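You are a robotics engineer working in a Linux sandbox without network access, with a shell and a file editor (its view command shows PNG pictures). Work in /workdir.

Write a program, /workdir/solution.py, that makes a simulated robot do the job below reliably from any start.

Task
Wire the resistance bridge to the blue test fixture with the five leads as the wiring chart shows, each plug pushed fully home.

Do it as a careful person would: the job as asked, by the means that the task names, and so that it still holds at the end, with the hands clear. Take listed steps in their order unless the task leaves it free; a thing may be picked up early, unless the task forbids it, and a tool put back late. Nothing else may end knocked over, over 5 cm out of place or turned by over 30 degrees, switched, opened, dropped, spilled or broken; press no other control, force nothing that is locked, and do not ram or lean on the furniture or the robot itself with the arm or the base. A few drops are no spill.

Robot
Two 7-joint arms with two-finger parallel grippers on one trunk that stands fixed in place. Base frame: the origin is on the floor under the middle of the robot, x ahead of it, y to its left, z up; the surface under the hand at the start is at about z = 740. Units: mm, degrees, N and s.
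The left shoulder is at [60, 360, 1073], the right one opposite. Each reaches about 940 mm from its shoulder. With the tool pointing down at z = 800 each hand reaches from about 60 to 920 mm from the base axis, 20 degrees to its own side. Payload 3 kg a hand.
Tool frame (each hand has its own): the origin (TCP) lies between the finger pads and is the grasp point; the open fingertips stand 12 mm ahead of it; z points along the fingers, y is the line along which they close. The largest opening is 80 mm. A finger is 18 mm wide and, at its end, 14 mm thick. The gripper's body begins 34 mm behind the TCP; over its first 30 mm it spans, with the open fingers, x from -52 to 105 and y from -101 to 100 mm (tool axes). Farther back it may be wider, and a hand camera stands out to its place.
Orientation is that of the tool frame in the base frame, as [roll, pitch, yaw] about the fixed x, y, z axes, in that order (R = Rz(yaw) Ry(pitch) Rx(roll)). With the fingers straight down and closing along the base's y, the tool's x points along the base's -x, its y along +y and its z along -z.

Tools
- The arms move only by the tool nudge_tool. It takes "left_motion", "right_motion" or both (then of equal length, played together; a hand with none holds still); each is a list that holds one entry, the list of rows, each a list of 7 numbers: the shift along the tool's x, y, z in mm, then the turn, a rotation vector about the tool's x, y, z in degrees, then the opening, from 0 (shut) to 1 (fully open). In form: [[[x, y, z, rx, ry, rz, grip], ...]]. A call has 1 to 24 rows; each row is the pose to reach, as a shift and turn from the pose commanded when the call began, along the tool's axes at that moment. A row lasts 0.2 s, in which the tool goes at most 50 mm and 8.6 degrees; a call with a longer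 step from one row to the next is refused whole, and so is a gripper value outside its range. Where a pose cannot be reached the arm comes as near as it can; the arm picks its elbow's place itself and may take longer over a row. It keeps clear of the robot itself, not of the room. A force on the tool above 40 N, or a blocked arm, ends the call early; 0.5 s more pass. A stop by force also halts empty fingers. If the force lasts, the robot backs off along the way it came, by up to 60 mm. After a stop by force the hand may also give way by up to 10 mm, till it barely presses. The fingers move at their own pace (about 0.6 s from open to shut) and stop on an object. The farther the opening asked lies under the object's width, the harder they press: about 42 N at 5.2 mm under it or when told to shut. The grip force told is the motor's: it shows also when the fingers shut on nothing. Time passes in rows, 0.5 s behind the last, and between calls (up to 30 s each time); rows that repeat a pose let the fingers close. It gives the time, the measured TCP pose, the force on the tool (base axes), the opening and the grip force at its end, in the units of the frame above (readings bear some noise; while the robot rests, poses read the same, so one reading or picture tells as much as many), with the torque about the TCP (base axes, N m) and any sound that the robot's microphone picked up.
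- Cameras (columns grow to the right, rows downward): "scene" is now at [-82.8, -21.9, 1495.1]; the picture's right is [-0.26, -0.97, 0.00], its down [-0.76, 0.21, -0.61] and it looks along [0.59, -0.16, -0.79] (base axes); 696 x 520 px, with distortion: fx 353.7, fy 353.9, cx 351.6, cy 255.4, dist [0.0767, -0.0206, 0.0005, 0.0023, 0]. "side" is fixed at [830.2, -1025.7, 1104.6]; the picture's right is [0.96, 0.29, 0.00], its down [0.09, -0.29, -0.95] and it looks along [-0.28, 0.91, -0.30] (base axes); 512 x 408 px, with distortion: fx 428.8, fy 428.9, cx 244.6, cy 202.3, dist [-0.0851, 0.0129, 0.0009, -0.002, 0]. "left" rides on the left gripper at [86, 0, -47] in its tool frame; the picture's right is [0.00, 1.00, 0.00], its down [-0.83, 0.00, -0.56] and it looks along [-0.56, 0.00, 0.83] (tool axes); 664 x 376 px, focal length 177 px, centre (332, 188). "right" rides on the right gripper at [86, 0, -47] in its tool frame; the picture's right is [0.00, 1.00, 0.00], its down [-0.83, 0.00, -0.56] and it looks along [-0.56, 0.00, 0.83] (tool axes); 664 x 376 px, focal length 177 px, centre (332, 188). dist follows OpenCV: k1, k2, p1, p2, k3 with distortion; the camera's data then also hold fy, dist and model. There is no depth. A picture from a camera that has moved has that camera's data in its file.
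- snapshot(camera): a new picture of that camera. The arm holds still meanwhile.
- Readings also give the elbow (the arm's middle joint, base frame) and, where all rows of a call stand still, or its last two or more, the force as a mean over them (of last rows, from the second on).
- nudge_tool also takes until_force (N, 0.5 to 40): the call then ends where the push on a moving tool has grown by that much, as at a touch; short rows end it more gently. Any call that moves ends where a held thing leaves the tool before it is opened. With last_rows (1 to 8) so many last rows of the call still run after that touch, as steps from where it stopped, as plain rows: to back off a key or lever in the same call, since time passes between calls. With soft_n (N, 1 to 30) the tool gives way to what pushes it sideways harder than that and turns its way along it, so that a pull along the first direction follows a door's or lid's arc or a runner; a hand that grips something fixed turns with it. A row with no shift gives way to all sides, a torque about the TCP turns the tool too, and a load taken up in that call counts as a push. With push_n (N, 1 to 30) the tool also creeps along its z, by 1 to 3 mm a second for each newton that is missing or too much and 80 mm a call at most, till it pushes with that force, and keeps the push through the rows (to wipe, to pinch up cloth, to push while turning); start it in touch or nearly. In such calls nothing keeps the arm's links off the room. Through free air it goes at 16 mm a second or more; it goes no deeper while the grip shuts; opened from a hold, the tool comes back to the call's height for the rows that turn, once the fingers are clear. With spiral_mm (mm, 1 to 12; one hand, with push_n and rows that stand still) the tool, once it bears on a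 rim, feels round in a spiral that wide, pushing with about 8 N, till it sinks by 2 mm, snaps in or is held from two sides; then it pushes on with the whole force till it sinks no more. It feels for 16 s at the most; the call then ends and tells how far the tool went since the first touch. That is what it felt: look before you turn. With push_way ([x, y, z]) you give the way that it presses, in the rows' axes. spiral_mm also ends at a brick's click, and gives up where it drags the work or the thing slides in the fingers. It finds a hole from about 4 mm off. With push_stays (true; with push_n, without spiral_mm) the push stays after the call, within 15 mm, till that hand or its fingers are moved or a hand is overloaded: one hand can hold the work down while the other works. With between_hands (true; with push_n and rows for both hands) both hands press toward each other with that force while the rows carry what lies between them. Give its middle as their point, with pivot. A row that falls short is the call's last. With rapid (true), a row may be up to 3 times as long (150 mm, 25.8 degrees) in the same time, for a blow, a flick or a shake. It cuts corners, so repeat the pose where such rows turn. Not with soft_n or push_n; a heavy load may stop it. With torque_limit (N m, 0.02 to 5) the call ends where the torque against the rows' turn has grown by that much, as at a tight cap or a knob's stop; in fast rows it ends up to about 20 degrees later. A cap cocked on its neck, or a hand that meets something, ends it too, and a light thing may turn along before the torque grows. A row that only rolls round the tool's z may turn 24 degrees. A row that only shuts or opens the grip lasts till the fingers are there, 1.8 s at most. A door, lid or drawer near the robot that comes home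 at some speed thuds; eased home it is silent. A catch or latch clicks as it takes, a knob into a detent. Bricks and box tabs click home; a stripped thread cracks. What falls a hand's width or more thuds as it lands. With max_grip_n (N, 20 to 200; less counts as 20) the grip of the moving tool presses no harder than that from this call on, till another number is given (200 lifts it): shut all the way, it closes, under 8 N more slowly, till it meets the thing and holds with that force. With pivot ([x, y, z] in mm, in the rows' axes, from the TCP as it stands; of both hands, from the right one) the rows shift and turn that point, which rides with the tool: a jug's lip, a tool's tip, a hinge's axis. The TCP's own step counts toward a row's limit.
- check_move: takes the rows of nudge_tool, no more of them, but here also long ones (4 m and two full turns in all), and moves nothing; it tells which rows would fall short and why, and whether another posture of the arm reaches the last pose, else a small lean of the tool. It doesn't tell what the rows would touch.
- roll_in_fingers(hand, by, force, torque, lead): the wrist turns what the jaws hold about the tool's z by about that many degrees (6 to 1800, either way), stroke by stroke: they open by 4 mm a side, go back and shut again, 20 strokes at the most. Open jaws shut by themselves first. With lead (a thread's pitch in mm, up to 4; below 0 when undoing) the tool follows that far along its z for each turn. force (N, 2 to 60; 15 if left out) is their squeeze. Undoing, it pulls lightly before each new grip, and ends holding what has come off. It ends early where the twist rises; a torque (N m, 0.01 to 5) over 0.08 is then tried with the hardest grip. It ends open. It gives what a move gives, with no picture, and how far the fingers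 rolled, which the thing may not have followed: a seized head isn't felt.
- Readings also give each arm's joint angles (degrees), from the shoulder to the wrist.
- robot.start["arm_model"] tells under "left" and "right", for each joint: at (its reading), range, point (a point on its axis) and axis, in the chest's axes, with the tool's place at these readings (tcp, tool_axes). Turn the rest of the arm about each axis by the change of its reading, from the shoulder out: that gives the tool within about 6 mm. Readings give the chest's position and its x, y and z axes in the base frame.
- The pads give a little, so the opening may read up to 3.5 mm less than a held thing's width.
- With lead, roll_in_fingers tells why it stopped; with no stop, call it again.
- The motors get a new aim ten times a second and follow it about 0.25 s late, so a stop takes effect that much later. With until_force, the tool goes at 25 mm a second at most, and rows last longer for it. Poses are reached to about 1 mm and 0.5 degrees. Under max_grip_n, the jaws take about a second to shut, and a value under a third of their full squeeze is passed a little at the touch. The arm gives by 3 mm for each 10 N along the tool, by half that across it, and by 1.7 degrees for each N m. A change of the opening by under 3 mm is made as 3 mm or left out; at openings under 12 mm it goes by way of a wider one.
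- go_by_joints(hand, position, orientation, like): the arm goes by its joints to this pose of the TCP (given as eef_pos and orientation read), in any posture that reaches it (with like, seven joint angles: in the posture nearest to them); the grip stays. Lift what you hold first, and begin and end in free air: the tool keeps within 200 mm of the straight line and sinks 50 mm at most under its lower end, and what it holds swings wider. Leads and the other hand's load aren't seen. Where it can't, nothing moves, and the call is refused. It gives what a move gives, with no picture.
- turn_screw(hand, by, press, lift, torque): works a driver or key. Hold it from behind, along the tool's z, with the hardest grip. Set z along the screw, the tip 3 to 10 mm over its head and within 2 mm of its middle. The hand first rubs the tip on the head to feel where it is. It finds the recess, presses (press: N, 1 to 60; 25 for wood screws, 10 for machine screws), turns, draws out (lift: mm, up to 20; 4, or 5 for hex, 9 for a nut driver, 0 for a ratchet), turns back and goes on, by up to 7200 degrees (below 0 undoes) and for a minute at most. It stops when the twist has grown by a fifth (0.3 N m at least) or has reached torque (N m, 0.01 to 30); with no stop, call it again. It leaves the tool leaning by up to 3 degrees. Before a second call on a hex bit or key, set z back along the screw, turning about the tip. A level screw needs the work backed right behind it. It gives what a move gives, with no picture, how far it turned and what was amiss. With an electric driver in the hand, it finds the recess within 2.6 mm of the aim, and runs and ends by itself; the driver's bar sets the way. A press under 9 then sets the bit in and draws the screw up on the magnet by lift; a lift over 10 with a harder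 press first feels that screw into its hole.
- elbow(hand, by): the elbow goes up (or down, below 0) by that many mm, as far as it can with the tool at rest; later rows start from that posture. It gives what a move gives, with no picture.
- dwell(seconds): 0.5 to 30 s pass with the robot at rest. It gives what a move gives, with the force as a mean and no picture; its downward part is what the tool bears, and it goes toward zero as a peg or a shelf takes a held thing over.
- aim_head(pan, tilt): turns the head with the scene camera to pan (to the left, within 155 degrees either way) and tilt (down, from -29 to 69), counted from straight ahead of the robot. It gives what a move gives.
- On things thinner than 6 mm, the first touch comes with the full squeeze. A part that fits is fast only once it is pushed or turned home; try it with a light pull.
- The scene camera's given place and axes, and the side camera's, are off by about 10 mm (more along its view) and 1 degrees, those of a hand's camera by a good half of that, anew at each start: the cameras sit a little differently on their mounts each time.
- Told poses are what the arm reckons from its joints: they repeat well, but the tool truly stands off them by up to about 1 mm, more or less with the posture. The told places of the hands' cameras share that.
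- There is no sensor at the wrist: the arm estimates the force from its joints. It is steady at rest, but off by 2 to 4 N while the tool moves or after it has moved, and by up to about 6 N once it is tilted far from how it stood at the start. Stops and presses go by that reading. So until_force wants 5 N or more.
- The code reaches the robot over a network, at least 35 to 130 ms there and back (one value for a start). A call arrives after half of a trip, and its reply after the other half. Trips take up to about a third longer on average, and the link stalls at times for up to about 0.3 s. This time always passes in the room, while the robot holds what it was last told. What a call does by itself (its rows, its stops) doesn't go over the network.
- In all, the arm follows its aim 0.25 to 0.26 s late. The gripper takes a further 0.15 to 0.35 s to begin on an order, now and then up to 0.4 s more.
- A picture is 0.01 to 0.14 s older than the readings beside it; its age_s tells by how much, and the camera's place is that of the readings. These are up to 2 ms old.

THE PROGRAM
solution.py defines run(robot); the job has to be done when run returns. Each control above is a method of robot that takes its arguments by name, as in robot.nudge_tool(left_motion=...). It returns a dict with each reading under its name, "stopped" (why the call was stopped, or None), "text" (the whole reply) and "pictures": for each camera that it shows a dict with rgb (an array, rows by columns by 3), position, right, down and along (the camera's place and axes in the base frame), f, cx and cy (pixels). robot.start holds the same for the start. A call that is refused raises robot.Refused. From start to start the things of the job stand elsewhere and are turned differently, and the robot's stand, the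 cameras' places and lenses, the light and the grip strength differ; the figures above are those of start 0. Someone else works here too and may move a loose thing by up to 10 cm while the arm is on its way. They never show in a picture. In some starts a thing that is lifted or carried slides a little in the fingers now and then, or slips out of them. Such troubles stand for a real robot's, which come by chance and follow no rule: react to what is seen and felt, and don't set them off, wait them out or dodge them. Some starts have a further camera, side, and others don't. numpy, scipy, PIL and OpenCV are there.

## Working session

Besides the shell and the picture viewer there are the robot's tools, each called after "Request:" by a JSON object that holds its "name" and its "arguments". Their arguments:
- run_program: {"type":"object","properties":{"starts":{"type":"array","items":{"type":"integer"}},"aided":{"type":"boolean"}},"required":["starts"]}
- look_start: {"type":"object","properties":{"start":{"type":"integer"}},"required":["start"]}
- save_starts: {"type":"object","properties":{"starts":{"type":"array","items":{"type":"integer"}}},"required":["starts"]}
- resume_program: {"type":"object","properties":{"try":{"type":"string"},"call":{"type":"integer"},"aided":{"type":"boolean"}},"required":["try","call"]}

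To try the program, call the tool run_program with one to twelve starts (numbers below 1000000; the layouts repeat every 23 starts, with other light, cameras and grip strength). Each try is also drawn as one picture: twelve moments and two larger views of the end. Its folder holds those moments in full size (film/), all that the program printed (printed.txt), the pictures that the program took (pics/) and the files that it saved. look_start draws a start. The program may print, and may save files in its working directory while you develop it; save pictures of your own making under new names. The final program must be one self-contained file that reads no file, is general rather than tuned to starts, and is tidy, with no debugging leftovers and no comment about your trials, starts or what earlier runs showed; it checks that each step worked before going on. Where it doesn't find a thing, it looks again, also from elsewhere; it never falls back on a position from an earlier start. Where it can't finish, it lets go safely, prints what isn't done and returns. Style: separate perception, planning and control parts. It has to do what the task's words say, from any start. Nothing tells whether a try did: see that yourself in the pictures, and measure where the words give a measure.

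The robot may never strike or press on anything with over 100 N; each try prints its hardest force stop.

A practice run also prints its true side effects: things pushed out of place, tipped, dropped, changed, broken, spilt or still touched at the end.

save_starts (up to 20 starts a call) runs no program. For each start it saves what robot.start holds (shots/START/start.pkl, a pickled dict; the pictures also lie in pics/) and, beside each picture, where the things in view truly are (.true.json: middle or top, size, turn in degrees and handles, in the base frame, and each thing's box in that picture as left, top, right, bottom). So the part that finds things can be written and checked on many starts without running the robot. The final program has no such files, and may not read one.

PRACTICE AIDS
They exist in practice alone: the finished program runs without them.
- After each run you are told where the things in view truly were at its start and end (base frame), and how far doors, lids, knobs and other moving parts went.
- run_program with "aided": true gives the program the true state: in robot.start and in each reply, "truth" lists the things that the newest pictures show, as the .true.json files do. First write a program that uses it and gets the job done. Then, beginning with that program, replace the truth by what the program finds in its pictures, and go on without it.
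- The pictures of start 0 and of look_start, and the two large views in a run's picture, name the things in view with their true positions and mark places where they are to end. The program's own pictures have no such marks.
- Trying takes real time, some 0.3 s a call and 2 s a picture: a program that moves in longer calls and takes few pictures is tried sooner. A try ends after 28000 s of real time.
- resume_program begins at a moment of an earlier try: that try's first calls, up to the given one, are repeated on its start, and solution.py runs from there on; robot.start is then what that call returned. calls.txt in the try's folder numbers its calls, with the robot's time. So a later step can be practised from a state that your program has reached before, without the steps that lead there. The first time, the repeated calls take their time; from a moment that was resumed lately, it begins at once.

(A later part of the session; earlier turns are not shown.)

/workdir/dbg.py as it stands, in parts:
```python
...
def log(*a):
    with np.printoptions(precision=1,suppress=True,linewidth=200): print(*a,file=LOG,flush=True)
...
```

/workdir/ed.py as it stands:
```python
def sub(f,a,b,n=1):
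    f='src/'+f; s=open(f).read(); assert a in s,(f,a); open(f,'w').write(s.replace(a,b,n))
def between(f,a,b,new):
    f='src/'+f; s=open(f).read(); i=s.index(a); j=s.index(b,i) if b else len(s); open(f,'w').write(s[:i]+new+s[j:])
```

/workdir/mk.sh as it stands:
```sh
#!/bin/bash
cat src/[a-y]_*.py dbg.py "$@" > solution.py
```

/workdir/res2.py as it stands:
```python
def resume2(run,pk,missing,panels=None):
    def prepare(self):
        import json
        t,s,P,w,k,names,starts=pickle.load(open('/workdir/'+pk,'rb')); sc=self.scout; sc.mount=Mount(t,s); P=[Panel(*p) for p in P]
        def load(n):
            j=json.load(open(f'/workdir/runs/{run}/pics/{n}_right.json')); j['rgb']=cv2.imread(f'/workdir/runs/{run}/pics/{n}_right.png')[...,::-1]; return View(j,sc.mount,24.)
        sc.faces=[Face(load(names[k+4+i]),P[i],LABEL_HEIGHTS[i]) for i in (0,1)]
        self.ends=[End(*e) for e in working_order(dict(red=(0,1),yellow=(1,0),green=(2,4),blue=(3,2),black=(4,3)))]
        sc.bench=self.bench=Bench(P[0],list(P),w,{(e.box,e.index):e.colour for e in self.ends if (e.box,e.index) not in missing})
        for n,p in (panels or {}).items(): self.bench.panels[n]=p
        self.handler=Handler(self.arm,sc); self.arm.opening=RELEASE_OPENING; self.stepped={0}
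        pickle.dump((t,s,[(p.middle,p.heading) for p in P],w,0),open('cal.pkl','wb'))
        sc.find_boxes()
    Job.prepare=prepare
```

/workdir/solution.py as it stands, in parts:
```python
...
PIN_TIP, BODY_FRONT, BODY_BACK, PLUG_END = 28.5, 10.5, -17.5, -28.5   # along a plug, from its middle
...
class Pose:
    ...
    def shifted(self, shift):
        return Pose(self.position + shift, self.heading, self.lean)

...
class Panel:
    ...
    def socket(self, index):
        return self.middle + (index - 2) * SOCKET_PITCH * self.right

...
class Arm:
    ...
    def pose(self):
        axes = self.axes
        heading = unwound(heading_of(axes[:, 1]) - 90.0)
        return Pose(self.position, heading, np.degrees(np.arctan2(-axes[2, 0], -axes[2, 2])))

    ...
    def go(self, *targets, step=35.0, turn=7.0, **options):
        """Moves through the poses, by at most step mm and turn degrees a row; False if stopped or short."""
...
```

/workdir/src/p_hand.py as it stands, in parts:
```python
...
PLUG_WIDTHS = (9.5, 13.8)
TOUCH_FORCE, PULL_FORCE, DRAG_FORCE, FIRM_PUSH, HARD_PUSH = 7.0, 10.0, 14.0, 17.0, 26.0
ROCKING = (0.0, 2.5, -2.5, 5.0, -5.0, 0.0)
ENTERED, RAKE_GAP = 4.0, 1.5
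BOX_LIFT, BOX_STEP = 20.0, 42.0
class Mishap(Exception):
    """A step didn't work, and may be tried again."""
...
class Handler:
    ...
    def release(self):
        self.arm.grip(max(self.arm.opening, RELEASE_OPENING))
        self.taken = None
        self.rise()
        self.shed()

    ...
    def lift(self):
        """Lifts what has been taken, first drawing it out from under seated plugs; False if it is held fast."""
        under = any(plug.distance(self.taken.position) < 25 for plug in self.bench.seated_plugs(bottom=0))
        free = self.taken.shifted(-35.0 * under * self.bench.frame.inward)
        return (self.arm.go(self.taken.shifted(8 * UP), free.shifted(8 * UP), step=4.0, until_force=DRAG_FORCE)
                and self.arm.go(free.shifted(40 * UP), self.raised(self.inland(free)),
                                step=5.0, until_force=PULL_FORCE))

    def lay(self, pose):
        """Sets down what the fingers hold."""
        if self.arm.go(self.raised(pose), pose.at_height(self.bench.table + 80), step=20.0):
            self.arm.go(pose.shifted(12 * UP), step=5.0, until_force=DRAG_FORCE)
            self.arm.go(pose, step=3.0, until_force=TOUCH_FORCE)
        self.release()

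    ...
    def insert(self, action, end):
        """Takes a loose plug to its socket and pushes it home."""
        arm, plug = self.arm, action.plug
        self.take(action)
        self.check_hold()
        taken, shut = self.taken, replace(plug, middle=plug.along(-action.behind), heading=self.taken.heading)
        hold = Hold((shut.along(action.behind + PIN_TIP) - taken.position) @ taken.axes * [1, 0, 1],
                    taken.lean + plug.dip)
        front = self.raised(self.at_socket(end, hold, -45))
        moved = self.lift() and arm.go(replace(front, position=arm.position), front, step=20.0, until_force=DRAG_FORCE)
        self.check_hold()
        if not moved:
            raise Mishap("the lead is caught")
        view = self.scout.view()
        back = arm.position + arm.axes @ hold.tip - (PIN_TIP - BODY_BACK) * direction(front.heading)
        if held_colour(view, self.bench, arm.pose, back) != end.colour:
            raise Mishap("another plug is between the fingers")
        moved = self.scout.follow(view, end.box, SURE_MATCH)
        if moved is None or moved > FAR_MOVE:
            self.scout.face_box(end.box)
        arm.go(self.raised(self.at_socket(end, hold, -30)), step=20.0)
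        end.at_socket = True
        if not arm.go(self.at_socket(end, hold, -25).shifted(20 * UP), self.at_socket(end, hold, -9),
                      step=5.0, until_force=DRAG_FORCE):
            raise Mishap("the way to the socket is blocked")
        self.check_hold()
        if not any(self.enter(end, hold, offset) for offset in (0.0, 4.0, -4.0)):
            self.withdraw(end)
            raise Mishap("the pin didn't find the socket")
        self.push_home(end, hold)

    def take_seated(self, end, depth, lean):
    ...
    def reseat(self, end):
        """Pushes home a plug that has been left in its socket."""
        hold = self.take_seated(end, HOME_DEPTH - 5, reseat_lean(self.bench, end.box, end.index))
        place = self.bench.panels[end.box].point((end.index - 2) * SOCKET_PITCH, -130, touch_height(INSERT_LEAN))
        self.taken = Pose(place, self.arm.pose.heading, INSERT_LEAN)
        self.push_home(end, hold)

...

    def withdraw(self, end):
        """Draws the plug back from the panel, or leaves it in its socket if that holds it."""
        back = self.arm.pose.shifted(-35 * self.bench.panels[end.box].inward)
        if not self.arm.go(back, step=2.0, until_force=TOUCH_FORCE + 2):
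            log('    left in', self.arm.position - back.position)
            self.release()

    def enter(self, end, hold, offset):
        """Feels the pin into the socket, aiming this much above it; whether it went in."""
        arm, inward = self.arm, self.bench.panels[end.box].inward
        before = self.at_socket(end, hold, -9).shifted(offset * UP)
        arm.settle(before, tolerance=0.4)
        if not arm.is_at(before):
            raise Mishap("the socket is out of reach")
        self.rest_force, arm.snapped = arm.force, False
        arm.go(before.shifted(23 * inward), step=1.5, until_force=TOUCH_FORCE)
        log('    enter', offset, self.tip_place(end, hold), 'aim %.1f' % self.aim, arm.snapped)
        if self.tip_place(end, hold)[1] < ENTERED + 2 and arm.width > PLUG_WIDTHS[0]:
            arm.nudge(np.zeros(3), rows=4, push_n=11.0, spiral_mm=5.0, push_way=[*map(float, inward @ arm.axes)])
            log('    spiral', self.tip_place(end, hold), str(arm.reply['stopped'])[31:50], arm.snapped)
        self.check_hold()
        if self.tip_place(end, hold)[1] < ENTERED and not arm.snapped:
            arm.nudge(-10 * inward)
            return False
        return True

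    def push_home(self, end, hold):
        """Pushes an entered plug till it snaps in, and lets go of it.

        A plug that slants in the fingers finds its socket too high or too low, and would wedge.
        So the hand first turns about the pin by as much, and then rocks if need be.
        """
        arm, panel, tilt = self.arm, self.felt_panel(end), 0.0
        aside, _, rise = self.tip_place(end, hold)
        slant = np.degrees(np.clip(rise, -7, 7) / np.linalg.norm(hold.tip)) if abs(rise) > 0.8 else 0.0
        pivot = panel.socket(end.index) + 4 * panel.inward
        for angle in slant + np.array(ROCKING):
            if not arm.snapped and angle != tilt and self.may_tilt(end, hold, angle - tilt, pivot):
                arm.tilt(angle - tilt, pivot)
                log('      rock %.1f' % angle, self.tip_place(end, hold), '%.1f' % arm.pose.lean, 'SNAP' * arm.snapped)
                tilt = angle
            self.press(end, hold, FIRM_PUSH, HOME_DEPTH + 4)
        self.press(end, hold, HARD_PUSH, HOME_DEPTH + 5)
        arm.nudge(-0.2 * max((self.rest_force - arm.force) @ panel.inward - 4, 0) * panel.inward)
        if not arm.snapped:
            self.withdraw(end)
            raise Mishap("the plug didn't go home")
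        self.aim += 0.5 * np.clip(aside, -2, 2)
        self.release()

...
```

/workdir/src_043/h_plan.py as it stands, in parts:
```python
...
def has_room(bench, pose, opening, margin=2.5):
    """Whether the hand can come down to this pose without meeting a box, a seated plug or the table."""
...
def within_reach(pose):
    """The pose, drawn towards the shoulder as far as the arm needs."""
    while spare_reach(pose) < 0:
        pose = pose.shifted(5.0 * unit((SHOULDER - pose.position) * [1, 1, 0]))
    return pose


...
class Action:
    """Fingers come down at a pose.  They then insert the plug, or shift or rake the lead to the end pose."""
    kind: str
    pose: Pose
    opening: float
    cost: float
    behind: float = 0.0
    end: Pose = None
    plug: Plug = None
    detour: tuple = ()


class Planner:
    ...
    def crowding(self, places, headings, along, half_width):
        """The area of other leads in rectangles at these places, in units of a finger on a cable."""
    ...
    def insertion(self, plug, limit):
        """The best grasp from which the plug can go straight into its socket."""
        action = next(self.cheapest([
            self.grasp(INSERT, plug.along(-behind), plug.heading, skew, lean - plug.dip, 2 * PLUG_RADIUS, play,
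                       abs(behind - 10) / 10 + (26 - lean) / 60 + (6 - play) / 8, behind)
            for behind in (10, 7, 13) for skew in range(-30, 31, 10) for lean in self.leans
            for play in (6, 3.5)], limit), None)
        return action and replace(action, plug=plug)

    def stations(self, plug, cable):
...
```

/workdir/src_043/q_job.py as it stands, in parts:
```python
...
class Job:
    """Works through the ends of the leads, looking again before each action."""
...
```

View /workdir/v/a.png

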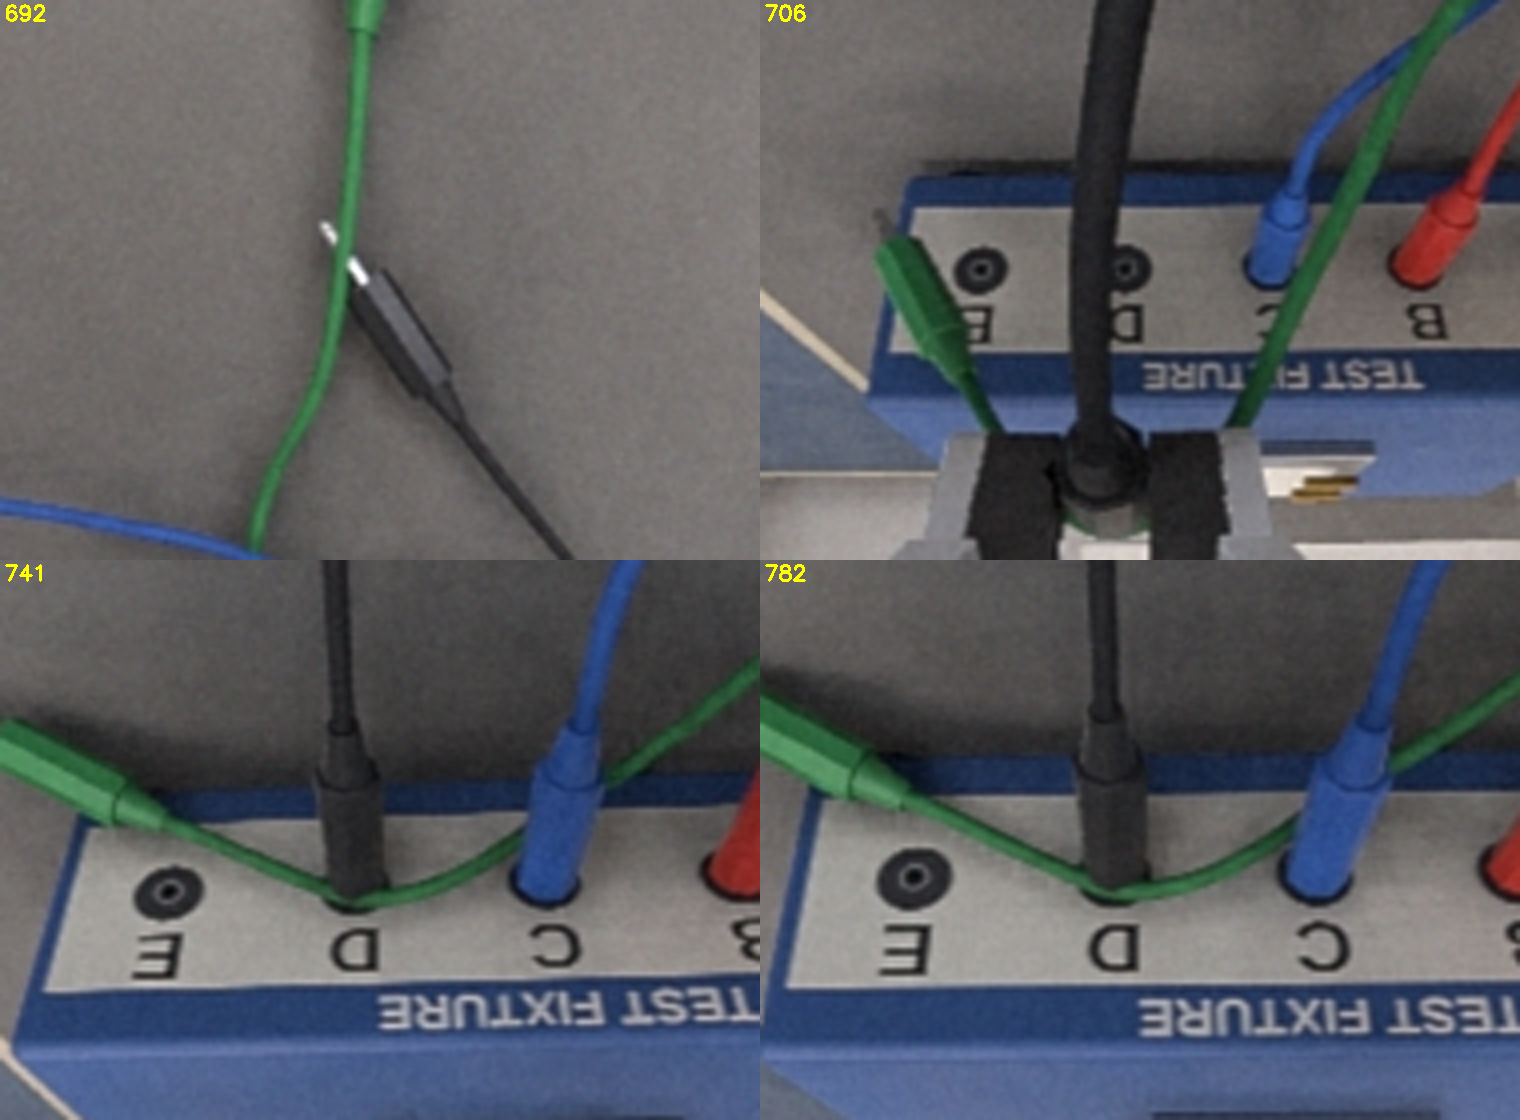

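```bash
cd /workdir && sed -n 1,135p src/c_leads.py; grep -n "def lead_clutter" -B22 -A16 src/c_leads.py | sed -n 1,5p; grep -n "class Pose" -A40 src/a_geometry.py; cat res.py; cat ed.py; cat final.py
```

```text
# =============================================================================
# Perception: leads and plugs
# =============================================================================

def ramp(values, low, high):
    return np.clip((values - low) / (high - low), 0.0, 1.0)


def colour_shares(rgb):
    """How much each pixel of a white-balanced image looks like each bright lead."""
    red, green, blue = np.moveaxis(rgb / (rgb.max(axis=-1, keepdims=True) + 6.0), -1, 0)
    return {"red": ramp(red - np.maximum(green, blue), 0.2, 0.45),
            "yellow": ramp(np.minimum(red, green) - blue, 0.24, 0.44),
            "green": ramp(green - np.maximum(red, blue), 0.08, 0.24),
            "blue": ramp(blue - red, 0.32, 0.5)}


def behind_hand(view, points):
    """Whether points are out of the picture or may be hidden by the fingers."""
    column, row = np.moveaxis(view.project(points) - view.centre, -1, 0)
    reach = (view.opening / 2 + 14) * 1.8 + 20 + 1.1 * (row - 42)
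    return (row > 140) | (row < -186) | (np.abs(column) > 330) | ((row > 42) & (np.abs(column) < reach))


class TopView:
    """A patch of the table seen from straight above, pieced together from views."""

    def __init__(self, views, bench, low, high, step):
        self.views, self.frame, self.low, self.step = views, bench.frame, np.array(low, float), step
        self.eye = views[0].position if len(views) == 1 else None
        right, inward = np.meshgrid(*(np.arange(a, b, step) for a, b in zip(low, high)))
        self.places = self.frame.point(right[..., None], inward[..., None], PLUG_RADIUS - 1.0)
        nearest = np.full(right.shape, np.inf)
        self.shares = {name: np.zeros(right.shape, np.float32) for name in COLOURS + ("pin",)}
        for view in views:
            hidden = behind_hand(view, self.places)
            for block in bench.boxes() + bench.seated_plugs():
                hidden |= Block(block.frame, np.subtract(block.low, 2), np.add(block.high, 2)).hides(
                    view.position, self.places)
            distance = np.where(hidden, np.inf, np.linalg.norm(self.places - view.position, axis=-1))
            rgb = np.nan_to_num(view.sample(view.rgb, self.places)) / bench.white.astype(np.float32)
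            for name, share in self.classify(rgb, hidden).items():
                np.copyto(self.shares[name], share, where=distance < nearest, casting="unsafe")
            nearest = np.minimum(nearest, distance)
        self.seen = np.isfinite(nearest)

    def disc(self, width):
        size = 2 * int(width / self.step / 2) + 1
        return cv2.getStructuringElement(cv2.MORPH_ELLIPSE, (size, size))

    def classify(self, rgb, hidden):
        rgb = cv2.GaussianBlur(rgb, (0, 0), 0.6 / self.step) + 1.0
        shares = colour_shares(rgb)
        lightest, darkest = rgb.max(axis=-1), rgb.min(axis=-1)
        other = hidden | (sum(shares.values()) > 0.3)
        mat = np.where(other, np.median(lightest[~other]), lightest)
        ground = cv2.medianBlur(np.clip(mat, 1, 255).astype(np.uint8), 2 * int(25 / self.step) + 1)
        shares["black"] = np.clip(np.log(ground / lightest) / 0.35, -0.2, 2.0)
        light, long = np.clip(np.log(darkest / ground) / 0.5, -0.4, 1.5), np.ones((1, int(35 / self.step)), np.uint8)
        edges = np.maximum(*(cv2.morphologyEx(light, cv2.MORPH_OPEN, line) for line in (long, long.T)))
        shares["pin"] = light - np.maximum(edges, 0)
        return shares

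    def pixels(self, points):
        """Where points show.  With a single view, their height counts."""
        if self.eye is not None:
            rays = points - self.eye
            points = self.eye + rays * (self.places[0, 0, 2] - self.eye[2]) / rays[..., 2:]
        return (self.frame.local(points)[..., :2] - self.low) / self.step

    def value(self, image, points):
        column, row = np.moveaxis(self.pixels(points), -1, 0)
        return ndimage.map_coordinates(image, [row, column], order=1)

    def pin_mask(self):
        share = self.shares["pin"]
        return (cv2.morphologyEx(share, cv2.MORPH_TOPHAT, self.disc(8)) > 0.4) & (share > 0.15)

    def lead_mask(self, colour):
        """Where a lead of this colour shows.  Black must stand out from shadows."""
        share = self.shares[colour]
        if colour == "black":
            share = cv2.morphologyEx(share, cv2.MORPH_TOPHAT, self.disc(17))
        return cv2.morphologyEx((share > 0.6).astype(np.uint8), cv2.MORPH_OPEN, self.disc(2.5)) > 0


# What tells a plug from above.  Each cue is a strip that has to stand out against one or two
# others; a strip is (back, front, from, to) along and across the plug.
PLUG_CUES = (
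    ("lead", (-16, 9, 3.5, 6), [(-16, 9, 8, 10)]),
    ("lead", (-16, 9, -6, -3.5), [(-16, 9, -10, -8)]),
    ("lead", (5, 9, -5, 5), [(12, 16, -5, 5)]),
    ("lead", (-16.5, -12, -6, 6), [(-29, -23, 5, 7), (-29, -23, -7, -5)]),
    ("lead", (-40, -22, -1, 1), [(-40, -26, 5, 7), (-40, -26, -7, -5)]),
    ("pin", (12.5, 26, -0.8, 0.8), [(12.5, 26, 3.5, 5.5), (12.5, 26, -5.5, -3.5)]),
)


def plug_scores(top, colour, middles, headings, dips=0.0):
    """How much it looks as if a plug lay at each of these poses, from 0 to 1."""
    dips = np.radians(dips + 0.0 * headings)[:, None]
    axes = np.cos(dips) * direction(headings) - np.sin(dips) * UP
    sides = np.cross(axes, -UP if top.eye is None else middles - top.eye)
    origins = top.pixels(middles)
    lengthwise, crosswise = (top.pixels(middles + way / np.linalg.norm(way, axis=1, keepdims=True)) - origins
                             for way in (axes, sides))
    maps = np.stack([origins, lengthwise, crosswise], axis=-1).transpose(1, 0, 2).astype(np.float32)

    def mean(image, strip):
        along, across = np.meshgrid(np.linspace(*strip[:2], 5), np.linspace(*strip[2:], 4))
        columns, rows = maps @ np.array([np.ones(along.size), along.ravel(), across.ravel()], np.float32)
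        return cv2.remap(image, columns, rows, cv2.INTER_LINEAR).mean(axis=1)

    logs = []
    for kind, strip, others in PLUG_CUES:
        image = top.shares[colour if kind == "lead" else kind]
        contrasts = [mean(image, strip) - mean(image, other) for other in others]
        contrast = np.min(contrasts, axis=0)
        if kind == "lead":
            contrast = (contrast + np.mean(contrasts, axis=0)) / 2
        logs.append(np.log(0.04 + np.tanh(1.3 * np.maximum(contrast, 0))))
    return np.exp(np.mean(logs, axis=0))


def refine_plug(tops, plug):
    """The best pose near that of the plug, with its score.  Two views also give its height and dip."""
    near, lifts = range(-3, 4), range(-3, 4) if len(tops) > 1 else [0]
    grid = np.array(list(itertools.product((-2, 0, 2), near, near, lifts, lifts)), float)
    for size in (1.0, 1.0, 0.5, 0.3, 0.15):
        steps = size * grid * [1.5, 0.7, 2.0, 1.0, 3.5]
        middles = plug.along(steps[:, :1]) + steps[:, 1:2] * direction(plug.heading + 90) + steps[:, 3:4] * UP
        headings, dips = plug.heading + steps[:, 2], plug.dip + steps[:, 4]
        scores = np.mean([plug_scores(top, plug.colour, middles, headings, dips) for top in tops], axis=0)
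        best = np.argmax(scores)
235-    runs = np.nonzero(np.convolve(shows_at(top, other.colour, path), np.ones(3), "valid") == 3)[0]
236-    return path[:runs[-1] + 3][::-1] if len(runs) else None
237-
238-
239-def lead_bulk(top):
83:class Pose:
84-    """A place of the TCP, with the heading and lean of hand_axes."""
85-    position: np.ndarray
86-    heading: float
87-    lean: float
88-
89-    @property
90-    def axes(self):
91-        return hand_axes(self.heading, self.lean)
92-
93-    def shifted(self, shift):
94-        return Pose(self.position + shift, self.heading, self.lean)
95-
96-    def at_height(self, height):
97-        return self.shifted((height - self.position[2]) * UP)
98-
99-    def towards(self, other, share):
100-        return Pose(self.position + share * (other.position - self.position),
101-                    self.heading + share * (other.heading - self.heading),
102-                    self.lean + share * (other.lean - self.lean))
103-
104-
105-@dataclass
106-class Panel:
107-    """A row of five sockets: its middle, and the heading that leads into them."""
108-    middle: np.ndarray
109-    heading: float
110-
111-    @property
112-    def inward(self):
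113-        return direction(self.heading)
114-
115-    @property
116-    def right(self):
117-        return direction(self.heading - 90.0)
118-
119-    def socket(self, index):
120-        return self.middle + (index - 2) * SOCKET_PITCH * self.right
121-
122-    def point(self, right, inward, height):
123-        """A place given from the foot of the middle socket."""
def resume(run,npics,again=()):
    """prepare() from the recorded state of an earlier try"""
    def prepare(self):
        import glob
        d='/workdir/runs/'+run; R=[]
        with open(d+'/pics.pkl','rb') as f:
            for _ in range(13): p=pickle.load(f); p['pic']['rgb']=cv2.imdecode(p['pic']['rgb'],cv2.IMREAD_UNCHANGED); R.append(p)
        t,s,P,w,k=pickle.load(open(d+'/cal.pkl','rb')); sc=self.scout; sc.mount=Mount(t,s); P=[Panel(*p) for p in P]
        sc.faces=[Face(View(R[k-2+i]['pic'],sc.mount,24.),P[i],LABEL_HEIGHTS[i]) for i in (0,1)]
        with open(d+'/state.pkl','rb') as f:
            while True:
                st=pickle.load(f)
                if st[0]==npics: break
        sc.bench=self.bench=Bench(P[0],[Panel(*p) for p in st[2]],w,dict(st[3])); self.handler=Handler(self.arm,sc); self.handler.aim=st[4]
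        self.arm.opening=RELEASE_OPENING
        self.ends=[End(*e) for e in working_order(dict(red=(0,1),yellow=(1,0),green=(2,4),blue=(3,2),black=(4,3)))]
        for e in self.ends: e.at_socket=(e.box,e.index) in again
        pickle.dump((t,s,[(p.middle,p.heading) for p in P],w,0),open('cal.pkl','wb'))
    Job.prepare=prepare
def sub(f,a,b,n=1):
    f='src/'+f; s=open(f).read(); assert a in s,(f,a); open(f,'w').write(s.replace(a,b,n))
def between(f,a,b,new):
    f='src/'+f; s=open(f).read(); i=s.index(a); j=s.index(b,i) if b else len(s); open(f,'w').write(s[:i]+new+s[j:])
import glob,re,ast,collections
src=''.join(open(f).read() for f in sorted(glob.glob('src/[a-y]_*.py')))
lines=[l for l in src.split('\n') if not re.match(r'\s*log\(',l)]
src=re.sub(r'\n(?=\n# ={10,}\n# \w)','\n\n','\n'.join(lines))
src=re.sub(r'\n{4,}','\n\n\n',src).rstrip()+'\n'
tree=ast.parse(src)
assert 'log(' not in src.replace('np.log(','')
used=collections.Counter()
for n in ast.walk(tree):
    if isinstance(n,ast.Name) and isinstance(n.ctx,ast.Load): used[n.id]+=1
    if isinstance(n,ast.Attribute) and isinstance(n.ctx,ast.Load): used[n.attr]+=1
for n in ast.walk(tree):
    if isinstance(n,(ast.FunctionDef,ast.ClassDef)) and not used[n.name] and not n.name.startswith('__') and n.name!='run': print('unused def',n.name)
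    if isinstance(n,ast.Attribute) and isinstance(n.ctx,ast.Store) and not used[n.attr]: print('unused attr',n.attr)
    if isinstance(n,ast.alias) and not used[n.asname or n.name]: print('unused import',n.name)
    if isinstance(n,ast.FunctionDef):
        loads={m.id for m in ast.walk(n) if isinstance(m,ast.Name) and isinstance(m.ctx,ast.Load)}
        for m in ast.walk(n):
            if isinstance(m,ast.Name) and isinstance(m.ctx,ast.Store) and m.id not in loads and m.id!='_': print('unused local',n.name,m.id)
            if isinstance(m,ast.arg) and m.arg not in loads and m.arg not in('self','cls'): print('unused arg',n.name,m.arg)
for n in tree.body:
    if isinstance(n,ast.Assign):
        for m in ast.walk(n):
            if isinstance(m,ast.Name) and isinstance(m.ctx,ast.Store) and not used[m.id]: print('unused const',m.id)
for i,l in enumerate(src.split('\n'),1):
    if len(l)>120 or l!=l.rstrip(): print('line',i,len(l))
open('solution.py','w').write(src); print(src.count('\n'),'lines')
```

```bash
cd /workdir && sed -n 237,270p src/c_leads.py; grep -n "PIN_TIP\b.*=\|^PLUG_\|BODY_" src/a_geometry.py src/c_leads.py | head; grep -n "def hand_axes" -A10 src/a_geometry.py; grep -n "class Plug" -A22 src/a_geometry.py; cat t56.py; cat tl.py; ls -d runs/04[0-2]_*/ | tr '\n' ' '; ls runs/040_start245
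```

```text
def lead_bulk(top):
    """Where each lead lies: 1 for its cable and 4 for a plug."""
    def graded(mask):
        _, labels, stats, _ = cv2.connectedComponentsWithStats(cv2.morphologyEx(mask, cv2.MORPH_OPEN, top.disc(9)))
        plugs = (labels > 0) & (stats[labels, cv2.CC_STAT_AREA] * top.step ** 2 > 150)
        return (mask + 3 * plugs).astype(np.float32)

    bulk = {name: graded(top.lead_mask(name).astype(np.uint8)) for name in COLOURS[:4]}
    casters = np.sqrt(sum(bulk.values())) + 2.0 * top.pin_mask() + 6.0 * ~top.seen
    shadow = cv2.GaussianBlur(casters.astype(np.float32), (0, 0), 4.5 / top.step)
    dark = cv2.morphologyEx(top.shares["black"] - 1.3 * shadow, cv2.MORPH_TOPHAT, top.disc(31))
    dark = ((dark > 0.85) & (top.shares["black"] > 1.0) & (shadow < 1.0)).astype(np.uint8)
    dark &= cv2.erode(top.seen.astype(np.uint8), top.disc(56))
    dark = cv2.morphologyEx(dark, cv2.MORPH_CLOSE, top.disc(8)) | (top.lead_mask("black") & (shadow < 0.05))
    bulk["black"] = graded(cv2.morphologyEx(dark, cv2.MORPH_OPEN, top.disc(2.5)))
    return bulk


def lead_clutter(top, colour):
    """What the leads of other colours put in the way of the fingers."""
    bulk, pins = lead_bulk(top), top.pin_mask()
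    clutter = np.max([bulk[name] for name in COLOURS if name != colour], axis=0)
    _, labels = cv2.connectedComponents(pins.astype(np.uint8))
    touching = np.isin(labels, labels[cv2.dilate(clutter, top.disc(9)) > 1])
    return np.maximum(clutter, 2 * (pins & touching & (cv2.dilate(clutter, top.disc(46)) > 1)), dtype=np.float32)


def bright_colour(rgb):
    """The bright colour that most of these white-balanced pixels have, or None."""
    shares = {name: share.mean() for name, share in colour_shares(np.nan_to_num(rgb)).items()}
    return max(shares, key=shares.get) if max(shares.values()) > 0.45 else None

src/a_geometry.py:36:PLUG_RADIUS = 6.5
src/a_geometry.py:37:PIN_TIP, BODY_FRONT, BODY_BACK, PLUG_END = 28.5, 10.5, -17.5, -28.5   # along a plug, from its middle
src/c_leads.py:90:PLUG_CUES = (
src/c_leads.py:147:    height = table + PLUG_RADIUS + (BODY_FRONT if dip > 0 else BODY_BACK) * np.sin(np.radians(dip))
src/c_leads.py:178:                yield Plug(colour, middle - (PIN_TIP + BODY_FRONT) / 2 * way + UP, heading_of(way))
74:def hand_axes(heading, lean):
75-    """Tool axes with the camera behind and the fingers leaning towards the heading."""
76-    ahead, angle = direction(heading), np.radians(lean)
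77-    z = ahead * np.sin(angle) - UP * np.cos(angle)
78-    x = -ahead * np.cos(angle) - UP * np.sin(angle)
79-    return np.column_stack([x, np.cross(z, x), z])
80-
81-
82-@dataclass
83-class Pose:
84-    """A place of the TCP, with the heading and lean of hand_axes."""
154:class Plug:
155-    """A loose plug: its middle, the heading of its pin, how well it was seen, and how far its pin dips."""
156-    colour: str
157-    middle: np.ndarray
158-    heading: float
159-    score: float = 0.0
160-    dip: float = 0.0
161-
162-    def along(self, distance):
163-        angle = np.radians(self.dip)
164-        return self.middle + distance * (np.cos(angle) * direction(self.heading) - np.sin(angle) * UP)
165-
166-
167-@dataclass
168-class Bench:
169-    """What is known of the work place.  The frame is the bridge's front as first found."""
170-    frame: Panel
171-    panels: list
172-    white: np.ndarray = field(default_factory=lambda: np.ones(3))
173-    plugged: dict = field(default_factory=dict)
174-    relief: np.ndarray = field(default_factory=lambda: np.zeros(3))
175-
176-    @property
from tl import *
run=sys.argv[1]; R,V,b,k=setup2('runs/'+run)
idx=[int(l.split()[0][2:])-4 for l in open('runs/'+run+'/log.txt') if l.startswith('#p')]
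if len(sys.argv)>2: idx=[idx[int(a)] for a in sys.argv[2:]]
ims=[]
for i in idx:
    top=TopView(V[i:i+4],b,(-200,-290),(440,70),1.25)
    rgb=np.zeros(top.places.shape,np.float32); near=np.full(top.seen.shape,np.inf)
    for v in V[i:i+4]:
        d=np.where(behind_hand(v,top.places),np.inf,np.linalg.norm(top.places-v.position,axis=-1))
        rgb=np.where((d<near)[...,None],np.nan_to_num(v.sample(v.rgb,top.places)),rgb); near=np.minimum(near,d)
    im=rgb[::-1,:,::-1].astype(np.uint8).copy(); cv2.putText(im,str(i+4),(5,280),0,.6,(255,255,255),1); ims.append(im)
while len(ims)%3: ims.append(0*ims[0])
cv2.imwrite('v/a.png',np.vstack([np.hstack(ims[i:i+3]) for i in range(0,len(ims),3)]))
from lib import *
from views import *
from mont import mont
import pickle,sys,time
np.set_printoptions(precision=1,suppress=True,linewidth=200)
cal=pickle.load(open('cal.pkl','rb'))
def setup(n):
    S=views(n); m=Mount(*cal[n][:2]); P=[Panel(*p) for p in cal[n][2]]; b=Bench(P[0],P)
    v=View(S['over']['pic'],m)
    G=P[0].point(np.arange(-150,400,5.)[None,:,None],np.arange(-250,-60,5.)[:,None,None],0)
    mat=np.nanmedian(v.sample(v.rgb,G).reshape(-1,3),axis=0); b.white=mat/mat.mean()
    return S,m,b
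BGR=dict(red=(0,0,255),yellow=(0,220,255),green=(0,200,0),blue=(255,80,0),black=(160,160,160),pin=(255,255,255))
def draw(top,plugs=(),paths=()):
    im=sum(top.lead_mask(c)[...,None]*np.array(BGR[c])*.8 for c in COLOURS)+(~top.seen)[...,None]*np.array([50,0,50])
    im=np.clip(im,0,255).astype(np.uint8)
    for p in plugs:
        a,b=top.pixels(p.along(-17.5)),top.pixels(p.along(28.5)); cv2.line(im,tuple(np.round(a).astype(int)),tuple(np.round(b).astype(int)),(255,0,255),1)
    for p in paths:
        for q in top.pixels(p): cv2.circle(im,tuple(np.round(q).astype(int)),1,(255,255,255),-1)
    return im[::-1].copy()
import glob
def pics(run):
    out=[]
    with open(run+'/pics.pkl','rb') as f:
        while True:
            try: p=pickle.load(f)
            except EOFError: return out
            p['pic']['rgb']=cv2.imdecode(p['pic']['rgb'],cv2.IMREAD_UNCHANGED); out.append(p)
def setup2(run):
    t,s,P,w,k=pickle.load(open(run+'/cal.pkl','rb'))[:5]; m=Mount(t,s); P=[Panel(*p) for p in P]; b=Bench(P[0],P,w)
    R=pics(run); V=[View(p['pic'],m,p['opening']) for p in R]
    return R,V,b,k
def upright(v): return cv2.cvtColor(v.rgb[::-1,::-1].astype(np.uint8),cv2.COLOR_RGB2BGR)
runs/040_start243/ runs/040_start244/ runs/040_start245/ runs/040_start246/ runs/040_start248/ runs/040_start249/ runs/040_start250/ runs/040_start251/ runs/040_start252/ runs/040_start253/ runs/040_start254/ runs/040_start293/ runs/041_start244/ runs/041_start245/ runs/042_start245/ runs/042_start255/ runs/042_start256/ calls.txt
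film
film.png
pics
printed.txt
solution.py
```

```bash
cd /workdir && cat > /tmp/p1.py <<'E'
from ed import *
sub('h_plan.py','''    plug: Plug = None
    detour: tuple = ()
''','''    plug: Plug = None
    crossed: bool = False       # another lead may lie on the plug's pin
    detour: tuple = ()
''')
sub('h_plan.py','''        return action and replace(action, plug=plug)
''','''        crossing = self.crowding(plug.middle, plug.heading, (0, PIN_TIP), 2)[0]
        log('   crossing %.2f' % crossing)
        return action and replace(action, plug=plug, crossed=crossing > 0.1)
''')
sub('p_hand.py','''    def lay(self, pose):
''','''    def tip_down(self):
        """Points the held plug steeply down, so that a cable slides off its pin and isn't clamped in the socket."""
        level = self.arm.pose
        for angle in TIPPING:
            tipped = within_reach(replace(level, lean=level.lean - angle))
            if has_room(self.bench, tipped, self.arm.width):
                log('    tipping', angle, tipped.position - level.position)
                self.arm.go(tipped, turn=5.0)
                return

    def lay(self, pose):
''')
sub('p_hand.py','''ENTERED, RAKE_GAP''','''TIPPING = (70.0, 62.0, 54.0, 46.0)
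ENTERED, RAKE_GAP''')
sub('p_hand.py','''        moved = self.lift() and arm.go(replace(front, position=arm.position), front, step=20.0, until_force=DRAG_FORCE)
''','''        moved = self.lift()
        if moved and action.crossed:
            self.tip_down()
        moved = moved and arm.go(replace(front, position=arm.position), front, step=20.0, until_force=DRAG_FORCE)
''')
sub('p_hand.py','''            self.withdraw(end)
            raise Mishap("the pin didn't find the socket")
        self.push_home(end, hold)
''','''            self.withdraw(end, LIGHT_PULL)
            raise Mishap("the pin didn't find the socket")
        self.push_home(end, hold, LIGHT_PULL)
''')
sub('p_hand.py','''        """Pushes home a plug that has been left in its socket."""
''','''        """Pushes home a plug that has been left in its socket, or else pulls it out for a fresh start."""
''')
sub('p_hand.py','''        self.push_home(end, hold)
''','''        self.push_home(end, hold, HARD_PUSH)
''')
between('p_hand.py','    def withdraw(','    def enter(','''    def withdraw(self, end, pull):
        """Draws the plug back from the panel, or leaves it in its socket if that holds it against this pull."""
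        arm, inward = self.arm, self.bench.panels[end.box].inward
        back = arm.pose.shifted(-35 * inward)
        if not arm.go(back, step=2.0, until_force=pull) or (arm.force - self.rest_force) @ inward > LIGHT_PULL:
            log('    left in', arm.position - back.position, (arm.force - self.rest_force) @ inward)
            self.release()
        log('    withdrawn', (arm.force - self.rest_force) @ inward, arm.width)

''')
sub('p_hand.py','''    def push_home(self, end, hold):
        """Pushes an entered plug till it snaps in, and lets go of it.
''','''    def push_home(self, end, hold, pull):
        """Pushes an entered plug till it snaps in, and lets go of it; if it won't, draws it back with this pull.
''')
sub('p_hand.py','''            self.withdraw(end)
            raise Mishap("the plug didn't go home")''','''            self.withdraw(end, pull)
            raise Mishap("the plug didn't go home")''')
sub('p_hand.py','''TOUCH_FORCE, PULL_FORCE, DRAG_FORCE, FIRM_PUSH, HARD_PUSH = 7.0, 10.0, 14.0, 17.0, 26.0''','''TOUCH_FORCE, LIGHT_PULL, PULL_FORCE, DRAG_FORCE, FIRM_PUSH, HARD_PUSH = 7.0, 9.0, 10.0, 14.0, 17.0, 26.0''')
E
PYTHONPATH=. python /tmp/p1.py && cat > e16.py <<'E'
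resume2('043_start316','t52.pkl',{(1,3),(1,4),(0,0)})
E
cp t52.pkl t316.pkl; sed -i 's/t52.pkl/t316.pkl/' e16.py; ./mk.sh dbg2.py res2.py e16.py && python -c "import ast;ast.parse(open('solution.py').read())"; rm -f log.txt
```

```text
(no output)
```

Request:
{"name": "resume_program", "arguments": {"try": "043_start316", "call": 624}}

```text
start 316: the program ran to its end; ended at 1297 s after 178 calls; force stops 0; side effects: none; picture: runs/044_start316/film.png
truly, at the start (base frame, mm): blue test lead middle [590.0, -299.0, 744.0]; blue banana plug middle [402.0, -142.0, 746.0], turned 29.0 degrees; blue banana plug middle [799.0, -436.0, 746.0], turned 43.0 degrees; red test lead middle [556.0, -251.0, 742.0]; red banana plug middle [379.0, -65.0, 746.0], turned 41.0 degrees; red banana plug middle [726.0, -442.0, 746.0], turned 43.0 degrees; black test lead middle [563.0, -191.0, 742.0]; black banana plug middle [381.0, -9.0, 746.0], turned 45.0 degrees; black banana plug middle [745.0, -371.0, 746.0], turned 46.0 degrees; yellow test lead middle [582.0, -147.0, 742.0]; yellow banana plug middle [391.0, 25.0, 746.0], turned 48.0 degrees; yellow banana plug middle [772.0, -318.0, 746.0], turned 48.0 degrees; green test lead middle [662.0, -71.0, 742.0]; green banana plug middle [509.0, 135.0, 747.0], turned 37.0 degrees; green banana plug middle [814.0, -277.0, 746.0], turned 37.0 degrees; resistance bridge middle [643.0, 47.0, 792.0], turned -45.0 degrees
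truly, at the end (base frame, mm): blue test lead middle [610.0, -185.0, 757.0]; blue banana plug middle [645.0, -18.0, 780.0], turned -46.0 degrees; blue banana plug middle [775.0, -193.0, 780.0], turned 135.0 degrees; red test lead middle [564.0, -120.0, 762.0]; red banana plug middle [559.0, 73.0, 780.0], turned -46.0 degrees; red banana plug middle [745.0, -163.0, 780.0], turned 134.0 degrees; black test lead middle [637.0, -210.0, 756.0]; black banana plug middle [674.0, -49.0, 780.0], turned -46.0 degrees; black banana plug middle [805.0, -222.0, 780.0], turned 134.0 degrees; yellow test lead middle [556.0, -126.0, 755.0]; yellow banana plug middle [588.0, 43.0, 780.0], turned -46.0 degrees; yellow banana plug middle [716.0, -132.0, 780.0], turned 135.0 degrees; green test lead middle [646.0, -182.0, 759.0]; green banana plug middle [616.0, 12.0, 780.0], turned -46.0 degrees; green banana plug middle [834.0, -252.0, 780.0], turned 135.0 degrees; test fixture middle [837.0, -131.0, 785.0], turned -45.0 degrees
```

```bash
cd /workdir && grep -v "push \|follow\|hangs" runs/044_start316/log.txt | cut -c1-170
```

```text
#p7 c15 the black lead to socket 4 of the fixture t=1050
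   plug (array([ 295.5, -147.9]), -11, '0.79') 
   crossing 0.33
   measure 0.79 -> 0.83 dip -4.5 lift 0.2 [0. 0.]
   crossing 0.34
   insert 1.4 beh 13 hd 8 lean 26 op 32 [ 284.7 -155. ] None
    down [ 0.  -0.7  0.2] [1.8 0.5 0.8] True [-110.2  -78.8  115.1  114.5  116.8   48.5  -65.9]
    took 11.9 [0.1 0.4 0.2]
    tipping 62.0 [0. 0. 0.]
    enter 0.0 [-0.4  6.3 -0. ] aim 0.0 False
      rock 2.5 [-0.2 15.8  0.3] 28.0 
      rock -2.5 [-0.  17.6 -0.9] 23.7 SNAP
#p16 c69 the red lead to socket 1 of the bridge t=1132
   plug (array([ -38.5, -191. ]), 88, '0.87') 
   crossing 0.00
   measure 0.87 -> 0.85 dip -1.2 lift 1.5 [ 0.1 -0.5]
   crossing 0.00
   insert 0.0 beh 10 hd 87 lean 26 op 25 [ -31.3 -198.6] None
    down [-0.   0.3  0.7] [-1.   1.  -0.6] True [ -78.   -56.4  115.7  144.   112.4   64.8 -135. ]
    took 11.6 [-0.   0.3  0.7]
    enter 0.0 [-0.3 11.5 -0.2] aim -0.2 False
#p25 c111 the green lead to socket 5 of the fixture t=1199
   plug (array([ 393.1, -148.9]), -46, '0.90') 
   crossing 0.00
   measure 0.90 -> 0.90 dip -1.1 lift 1.6 [ 0.2 -0.4]
   crossing 0.00
   insert 0.0 beh 10 hd -46 lean 26 op 25 [ 383.5 -148.8] None
    down [0.  0.6 0. ] [2.  0.7 0.1] True [-123.6  -84.2  116.1   95.3   78.9   38.    14.5]
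    took 11.6 [0.  0.7 0. ]
    enter 0.0 [-0.3  7.7 -0.7] aim -0.3 False
      rock 2.5 [ 0.1 14.2  0.2] 27.6 
      rock -2.5 [ 0.4 15.6 -0.3] 23.4 
      SHORT  row 3 (row 3: joint 1 at its end (1 is at the shoulder); short by 2.0 mm and 7.0 degrees) [-162.4  -76.2  126.1   26.8   60.8   97.   -47.4]
   lengths [28.5 29.  29.5 24.5 24.5]
inspect 1 ['yellow', 'red', 'blue', 'black', 'green']
   lengths [30.  30.  30.5 30.5 30. ]
inspect 0 ['red', 'yellow', 'green', 'blue', 'black']
END wall 547
```

```bash
cd /workdir && cat > e16.py <<'E'
resume2('043_start316','t316.pkl',{(1,3),(1,4),(0,0)})
_prep=Job.prepare
def prep(self):
    _prep(self)
    for e in self.ends: e.at_socket=(e.box,e.index)==(1,3)
Job.prepare=prep
E
./mk.sh dbg2.py res2.py e16.py
```

```text
(no output)
```

Request:
{"name": "resume_program", "arguments": {"try": "043_start316", "call": 691}}

```text
start 316: the program ran to its end; ended at 1439 s after 206 calls; force stops 0; side effects: none; picture: runs/045_start316/film.png
truly, at the start (base frame, mm): blue test lead middle [590.0, -299.0, 744.0]; blue banana plug middle [402.0, -142.0, 746.0], turned 29.0 degrees; blue banana plug middle [799.0, -436.0, 746.0], turned 43.0 degrees; red test lead middle [556.0, -251.0, 742.0]; red banana plug middle [379.0, -65.0, 746.0], turned 41.0 degrees; red banana plug middle [726.0, -442.0, 746.0], turned 43.0 degrees; black test lead middle [563.0, -191.0, 742.0]; black banana plug middle [381.0, -9.0, 746.0], turned 45.0 degrees; black banana plug middle [745.0, -371.0, 746.0], turned 46.0 degrees; yellow test lead middle [582.0, -147.0, 742.0]; yellow banana plug middle [391.0, 25.0, 746.0], turned 48.0 degrees; yellow banana plug middle [772.0, -318.0, 746.0], turned 48.0 degrees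; green test lead middle [662.0, -71.0, 742.0]; green banana plug middle [509.0, 135.0, 747.0], turned 37.0 degrees; green banana plug middle [814.0, -277.0, 746.0], turned 37.0 degrees; resistance bridge middle [643.0, 47.0, 792.0], turned -45.0 degrees
truly, at the end (base frame, mm): blue test lead middle [616.0, -185.0, 757.0]; blue banana plug middle [645.0, -18.0, 780.0], turned -46.0 degrees; blue banana plug middle [783.0, -191.0, 780.0], turned 137.0 degrees; red test lead middle [573.0, -123.0, 762.0]; red banana plug middle [558.0, 73.0, 780.0], turned -46.0 degrees; red banana plug middle [753.0, -162.0, 780.0], turned 137.0 degrees; black test lead middle [647.0, -215.0, 758.0]; black banana plug middle [674.0, -49.0, 780.0], turned -46.0 degrees; black banana plug middle [814.0, -219.0, 780.0], turned 137.0 degrees; yellow test lead middle [561.0, -127.0, 755.0]; yellow banana plug middle [588.0, 43.0, 780.0], turned -46.0 degrees; yellow banana plug middle [722.0, -133.0, 780.0], turned 137.0 degrees; green test lead middle [659.0, -180.0, 759.0]; green banana plug middle [616.0, 12.0, 780.0], turned -46.0 degrees; green banana plug middle [845.0, -248.0, 780.0], turned 137.0 degrees; test fixture middle [843.0, -127.0, 785.0], turned -43.0 degrees
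Setback with the black lead to socket 4 of the fixture: the plug didn't go home
```

```bash
cd /workdir && grep -v "follow\|hangs" runs/045_start316/log.txt | cut -c1-170 | head -70; grep lengths runs/045_start316/log.txt
```

```text
#p3 c8 the black lead to socket 4 of the fixture t=1144
   reseat
    down [-0.3  0.6 -0.2] [ 1.5  2.3 -1.3] False [-127.3  -76.1  117.7   88.2  111.4   59.8  -92.8]
      push [11.7 -0.2 -0.2] [4.  1.5 0.5] 11.9 -0.2 -0.2 
      push [11.8 -0.2 -0.2] [7.7 3.4 1.1] 11.9 -0.1 -0.3 
      push [11.8 -0.2 -0.2] [9.1 3.3 1.2] 11.9 -0.1 -0.3 
      push [11.7 -0.2 -0.2] [12.9  4.9  1.8] 11.9 -0.1 -0.4 
      push [11.8 -0.1 -0.4] [16.3  6.8  2.2] 11.9 0.0 -0.5 
      push [11.8 -0.  -0.4] [18.   6.7  2.4] 11.9 -0.1 -0.5 
      rock 2.5 [-0.  11.9  0.4] 35.4 
      rock -2.5 [ 0.2 12.1 -1.2] 31.1 
      rock 5.0 [ 0.1 12.3  1.6] 37.8 
      rock -5.0 [ 0.  12.5 -2.6] 28.3 
      rock 0.0 [-0.  12.8 -1.5] 32.9 
      push [12.8 -0.1 -1.5] [20.7  9.2  2.7] 11.9 0.1 -1.1 
      push [12.8 -0.  -1.5] [24.6 11.2  3.3] 11.9 0.1 -1.2 
      push [12.9  0.2 -1.5] [26.  10.6  3.2] 11.9 0.1 -1.2 
      push [17.   2.1 -1.7] [18.5  3.3  0.8] 11.9 -0.0 -1.1 
      push [17.   2.1 -1.7] [19.8  2.6  0.5] 11.9 -0.0 -1.1 
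      push [18.1  2.5 -1.2] [21.   2.8  0.8] 11.9 -0.0 -1.0 
      push [19.7  3.6 -1. ] [21.9  2.9  2.4] 11.9 -0.1 -0.9 
      push [19.7  3.6 -1. ] [23.3  2.2  2.3] 11.9 -0.1 -0.9 
      push [21.5  4.1 -0.9] [21.9 -0.   2.2] 11.9 -0.2 -0.9 
      push [22.4  4.5 -0.9] [23.3  0.7  2.4] 11.9 -0.2 -0.9 
    withdrawn 0.9135001061774869 11.9
   MISHAP the plug didn't go home
#p8 c54 the black lead to socket 4 of the fixture t=1206
#p13 c65 the black lead to socket 4 of the fixture t=1220
   plug (array([ 315.7, -102.5]), 46, '0.90') 
   crossing 0.04
   measure 0.90 -> 0.82 dip -4.7 lift 0.5 [-0.4 -0.2]
   crossing 0.03
   insert 0.0 beh 10 hd 46 lean 26 op 25 [ 315.8 -113. ] None
    down [-0.1  0.2  0.3] [0.2 0.6 0.2] True [-127.3  -72.   119.9  100.8  105.5   60.1 -101. ]
    took 11.9 [-0.   0.2  0.4]
    enter 0.0 [-0.9  5.4 -0.2] aim 0.0 False
    spiral [-0.8 11.3 -0.1] it sank and bears a False
      push [11.4 -0.8 -0.2] [ 6.2  1.8 -0.3] 11.9 0.0 -0.6 
      push [11.4 -0.8 -0.1] [ 7.9  1.6 -0.2] 11.9 0.0 -0.6 
      push [11.4 -0.7 -0.2] [11.8  3.3  0.4] 11.9 0.1 -0.7 
      push [11.8 -0.7 -0.2] [14.8  5.   0.9] 11.9 0.2 -0.8 
      push [12.3 -0.8 -0. ] [16.8  5.1  1.2] 11.9 0.2 -0.8 
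      push [12.7 -0.5 -0.1] [18.5  7.2  1.7] 11.9 0.2 -0.9 
      rock 2.5 [-0.3 12.7 -0.4] 27.0 
      push [12.7 -0.4 -0.3] [20.5  7.4  2.2] 11.9 0.0 1.1 
      rock -2.5 [-0.5 15.4 -0.9] 22.9 SNAP
#p22 c111 the red lead to socket 1 of the bridge t=1292
   plug (array([ -38.8, -190.9]), 89, '0.84') 
   crossing 0.00
   measure 0.84 -> 0.83 dip -1.2 lift 1.4 [-0.  -0.6]
   crossing 0.00
   insert 0.0 beh 10 hd 89 lean 26 op 25 [ -31.4 -198.5] None
    down [-0.  -0.6  0.6] [-0.7  1.5 -1.3] True [ -79.4  -55.2  116.2  143.5  110.7   64.4 -136.4]
    took 11.9 [-0.  -0.6  0.5]
    enter 0.0 [-0.3 12.5 -0.4] aim -0.4 False
      push [12.4 -0.2 -0.5] [ 3.3 -0.  -0.6] 11.9 -0.1 -0.1 
      push [12.5 -0.2 -0.4] [ 5.9 -0.7 -0.4] 11.9 -0.2 -0.1 
      push [13.  -0.1 -0.4] [ 8.9  0.  -0.1] 11.9 -0.2 -0.2 
      push [14.5 -0.3 -0.5] [ 7.4 -1.  -0.1] 11.9 -0.2 -0.2 
      push [15.8 -0.1 -0.4] [ 7.4  0.  -0. ] 11.9 -0.1 -0.2 SNAP
#p31 c152 the green lead to socket 5 of the fixture t=1358
   plug (array([ 397.4, -125. ]), -79, '0.90') 
   crossing 0.00
   measure 0.90 -> 0.90 dip -1.2 lift 1.0 [0. 0.]
   crossing 0.00
   insert 0.0 beh 10 hd -79 lean 26 op 25 [ 389.2 -119.3] None
    down [0.3 0.4 0.3] [-0.2  0.7 -1.3] True [-130.6  -86.   114.1   79.2   55.2   53.5   65.5]
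    took 11.9 [0.3 0.5 0.3]
    enter 0.0 [-0.6  8.8  0.2] aim -0.5 False
      push [ 8.8 -0.6  0.2] [ 0.9 -0.1 -1.4] 11.9 0.2 0.2 
   lengths [29.5 31.  32.  31.  31.5]
   lengths [30.  29.5 31.  31.  30. ]
```

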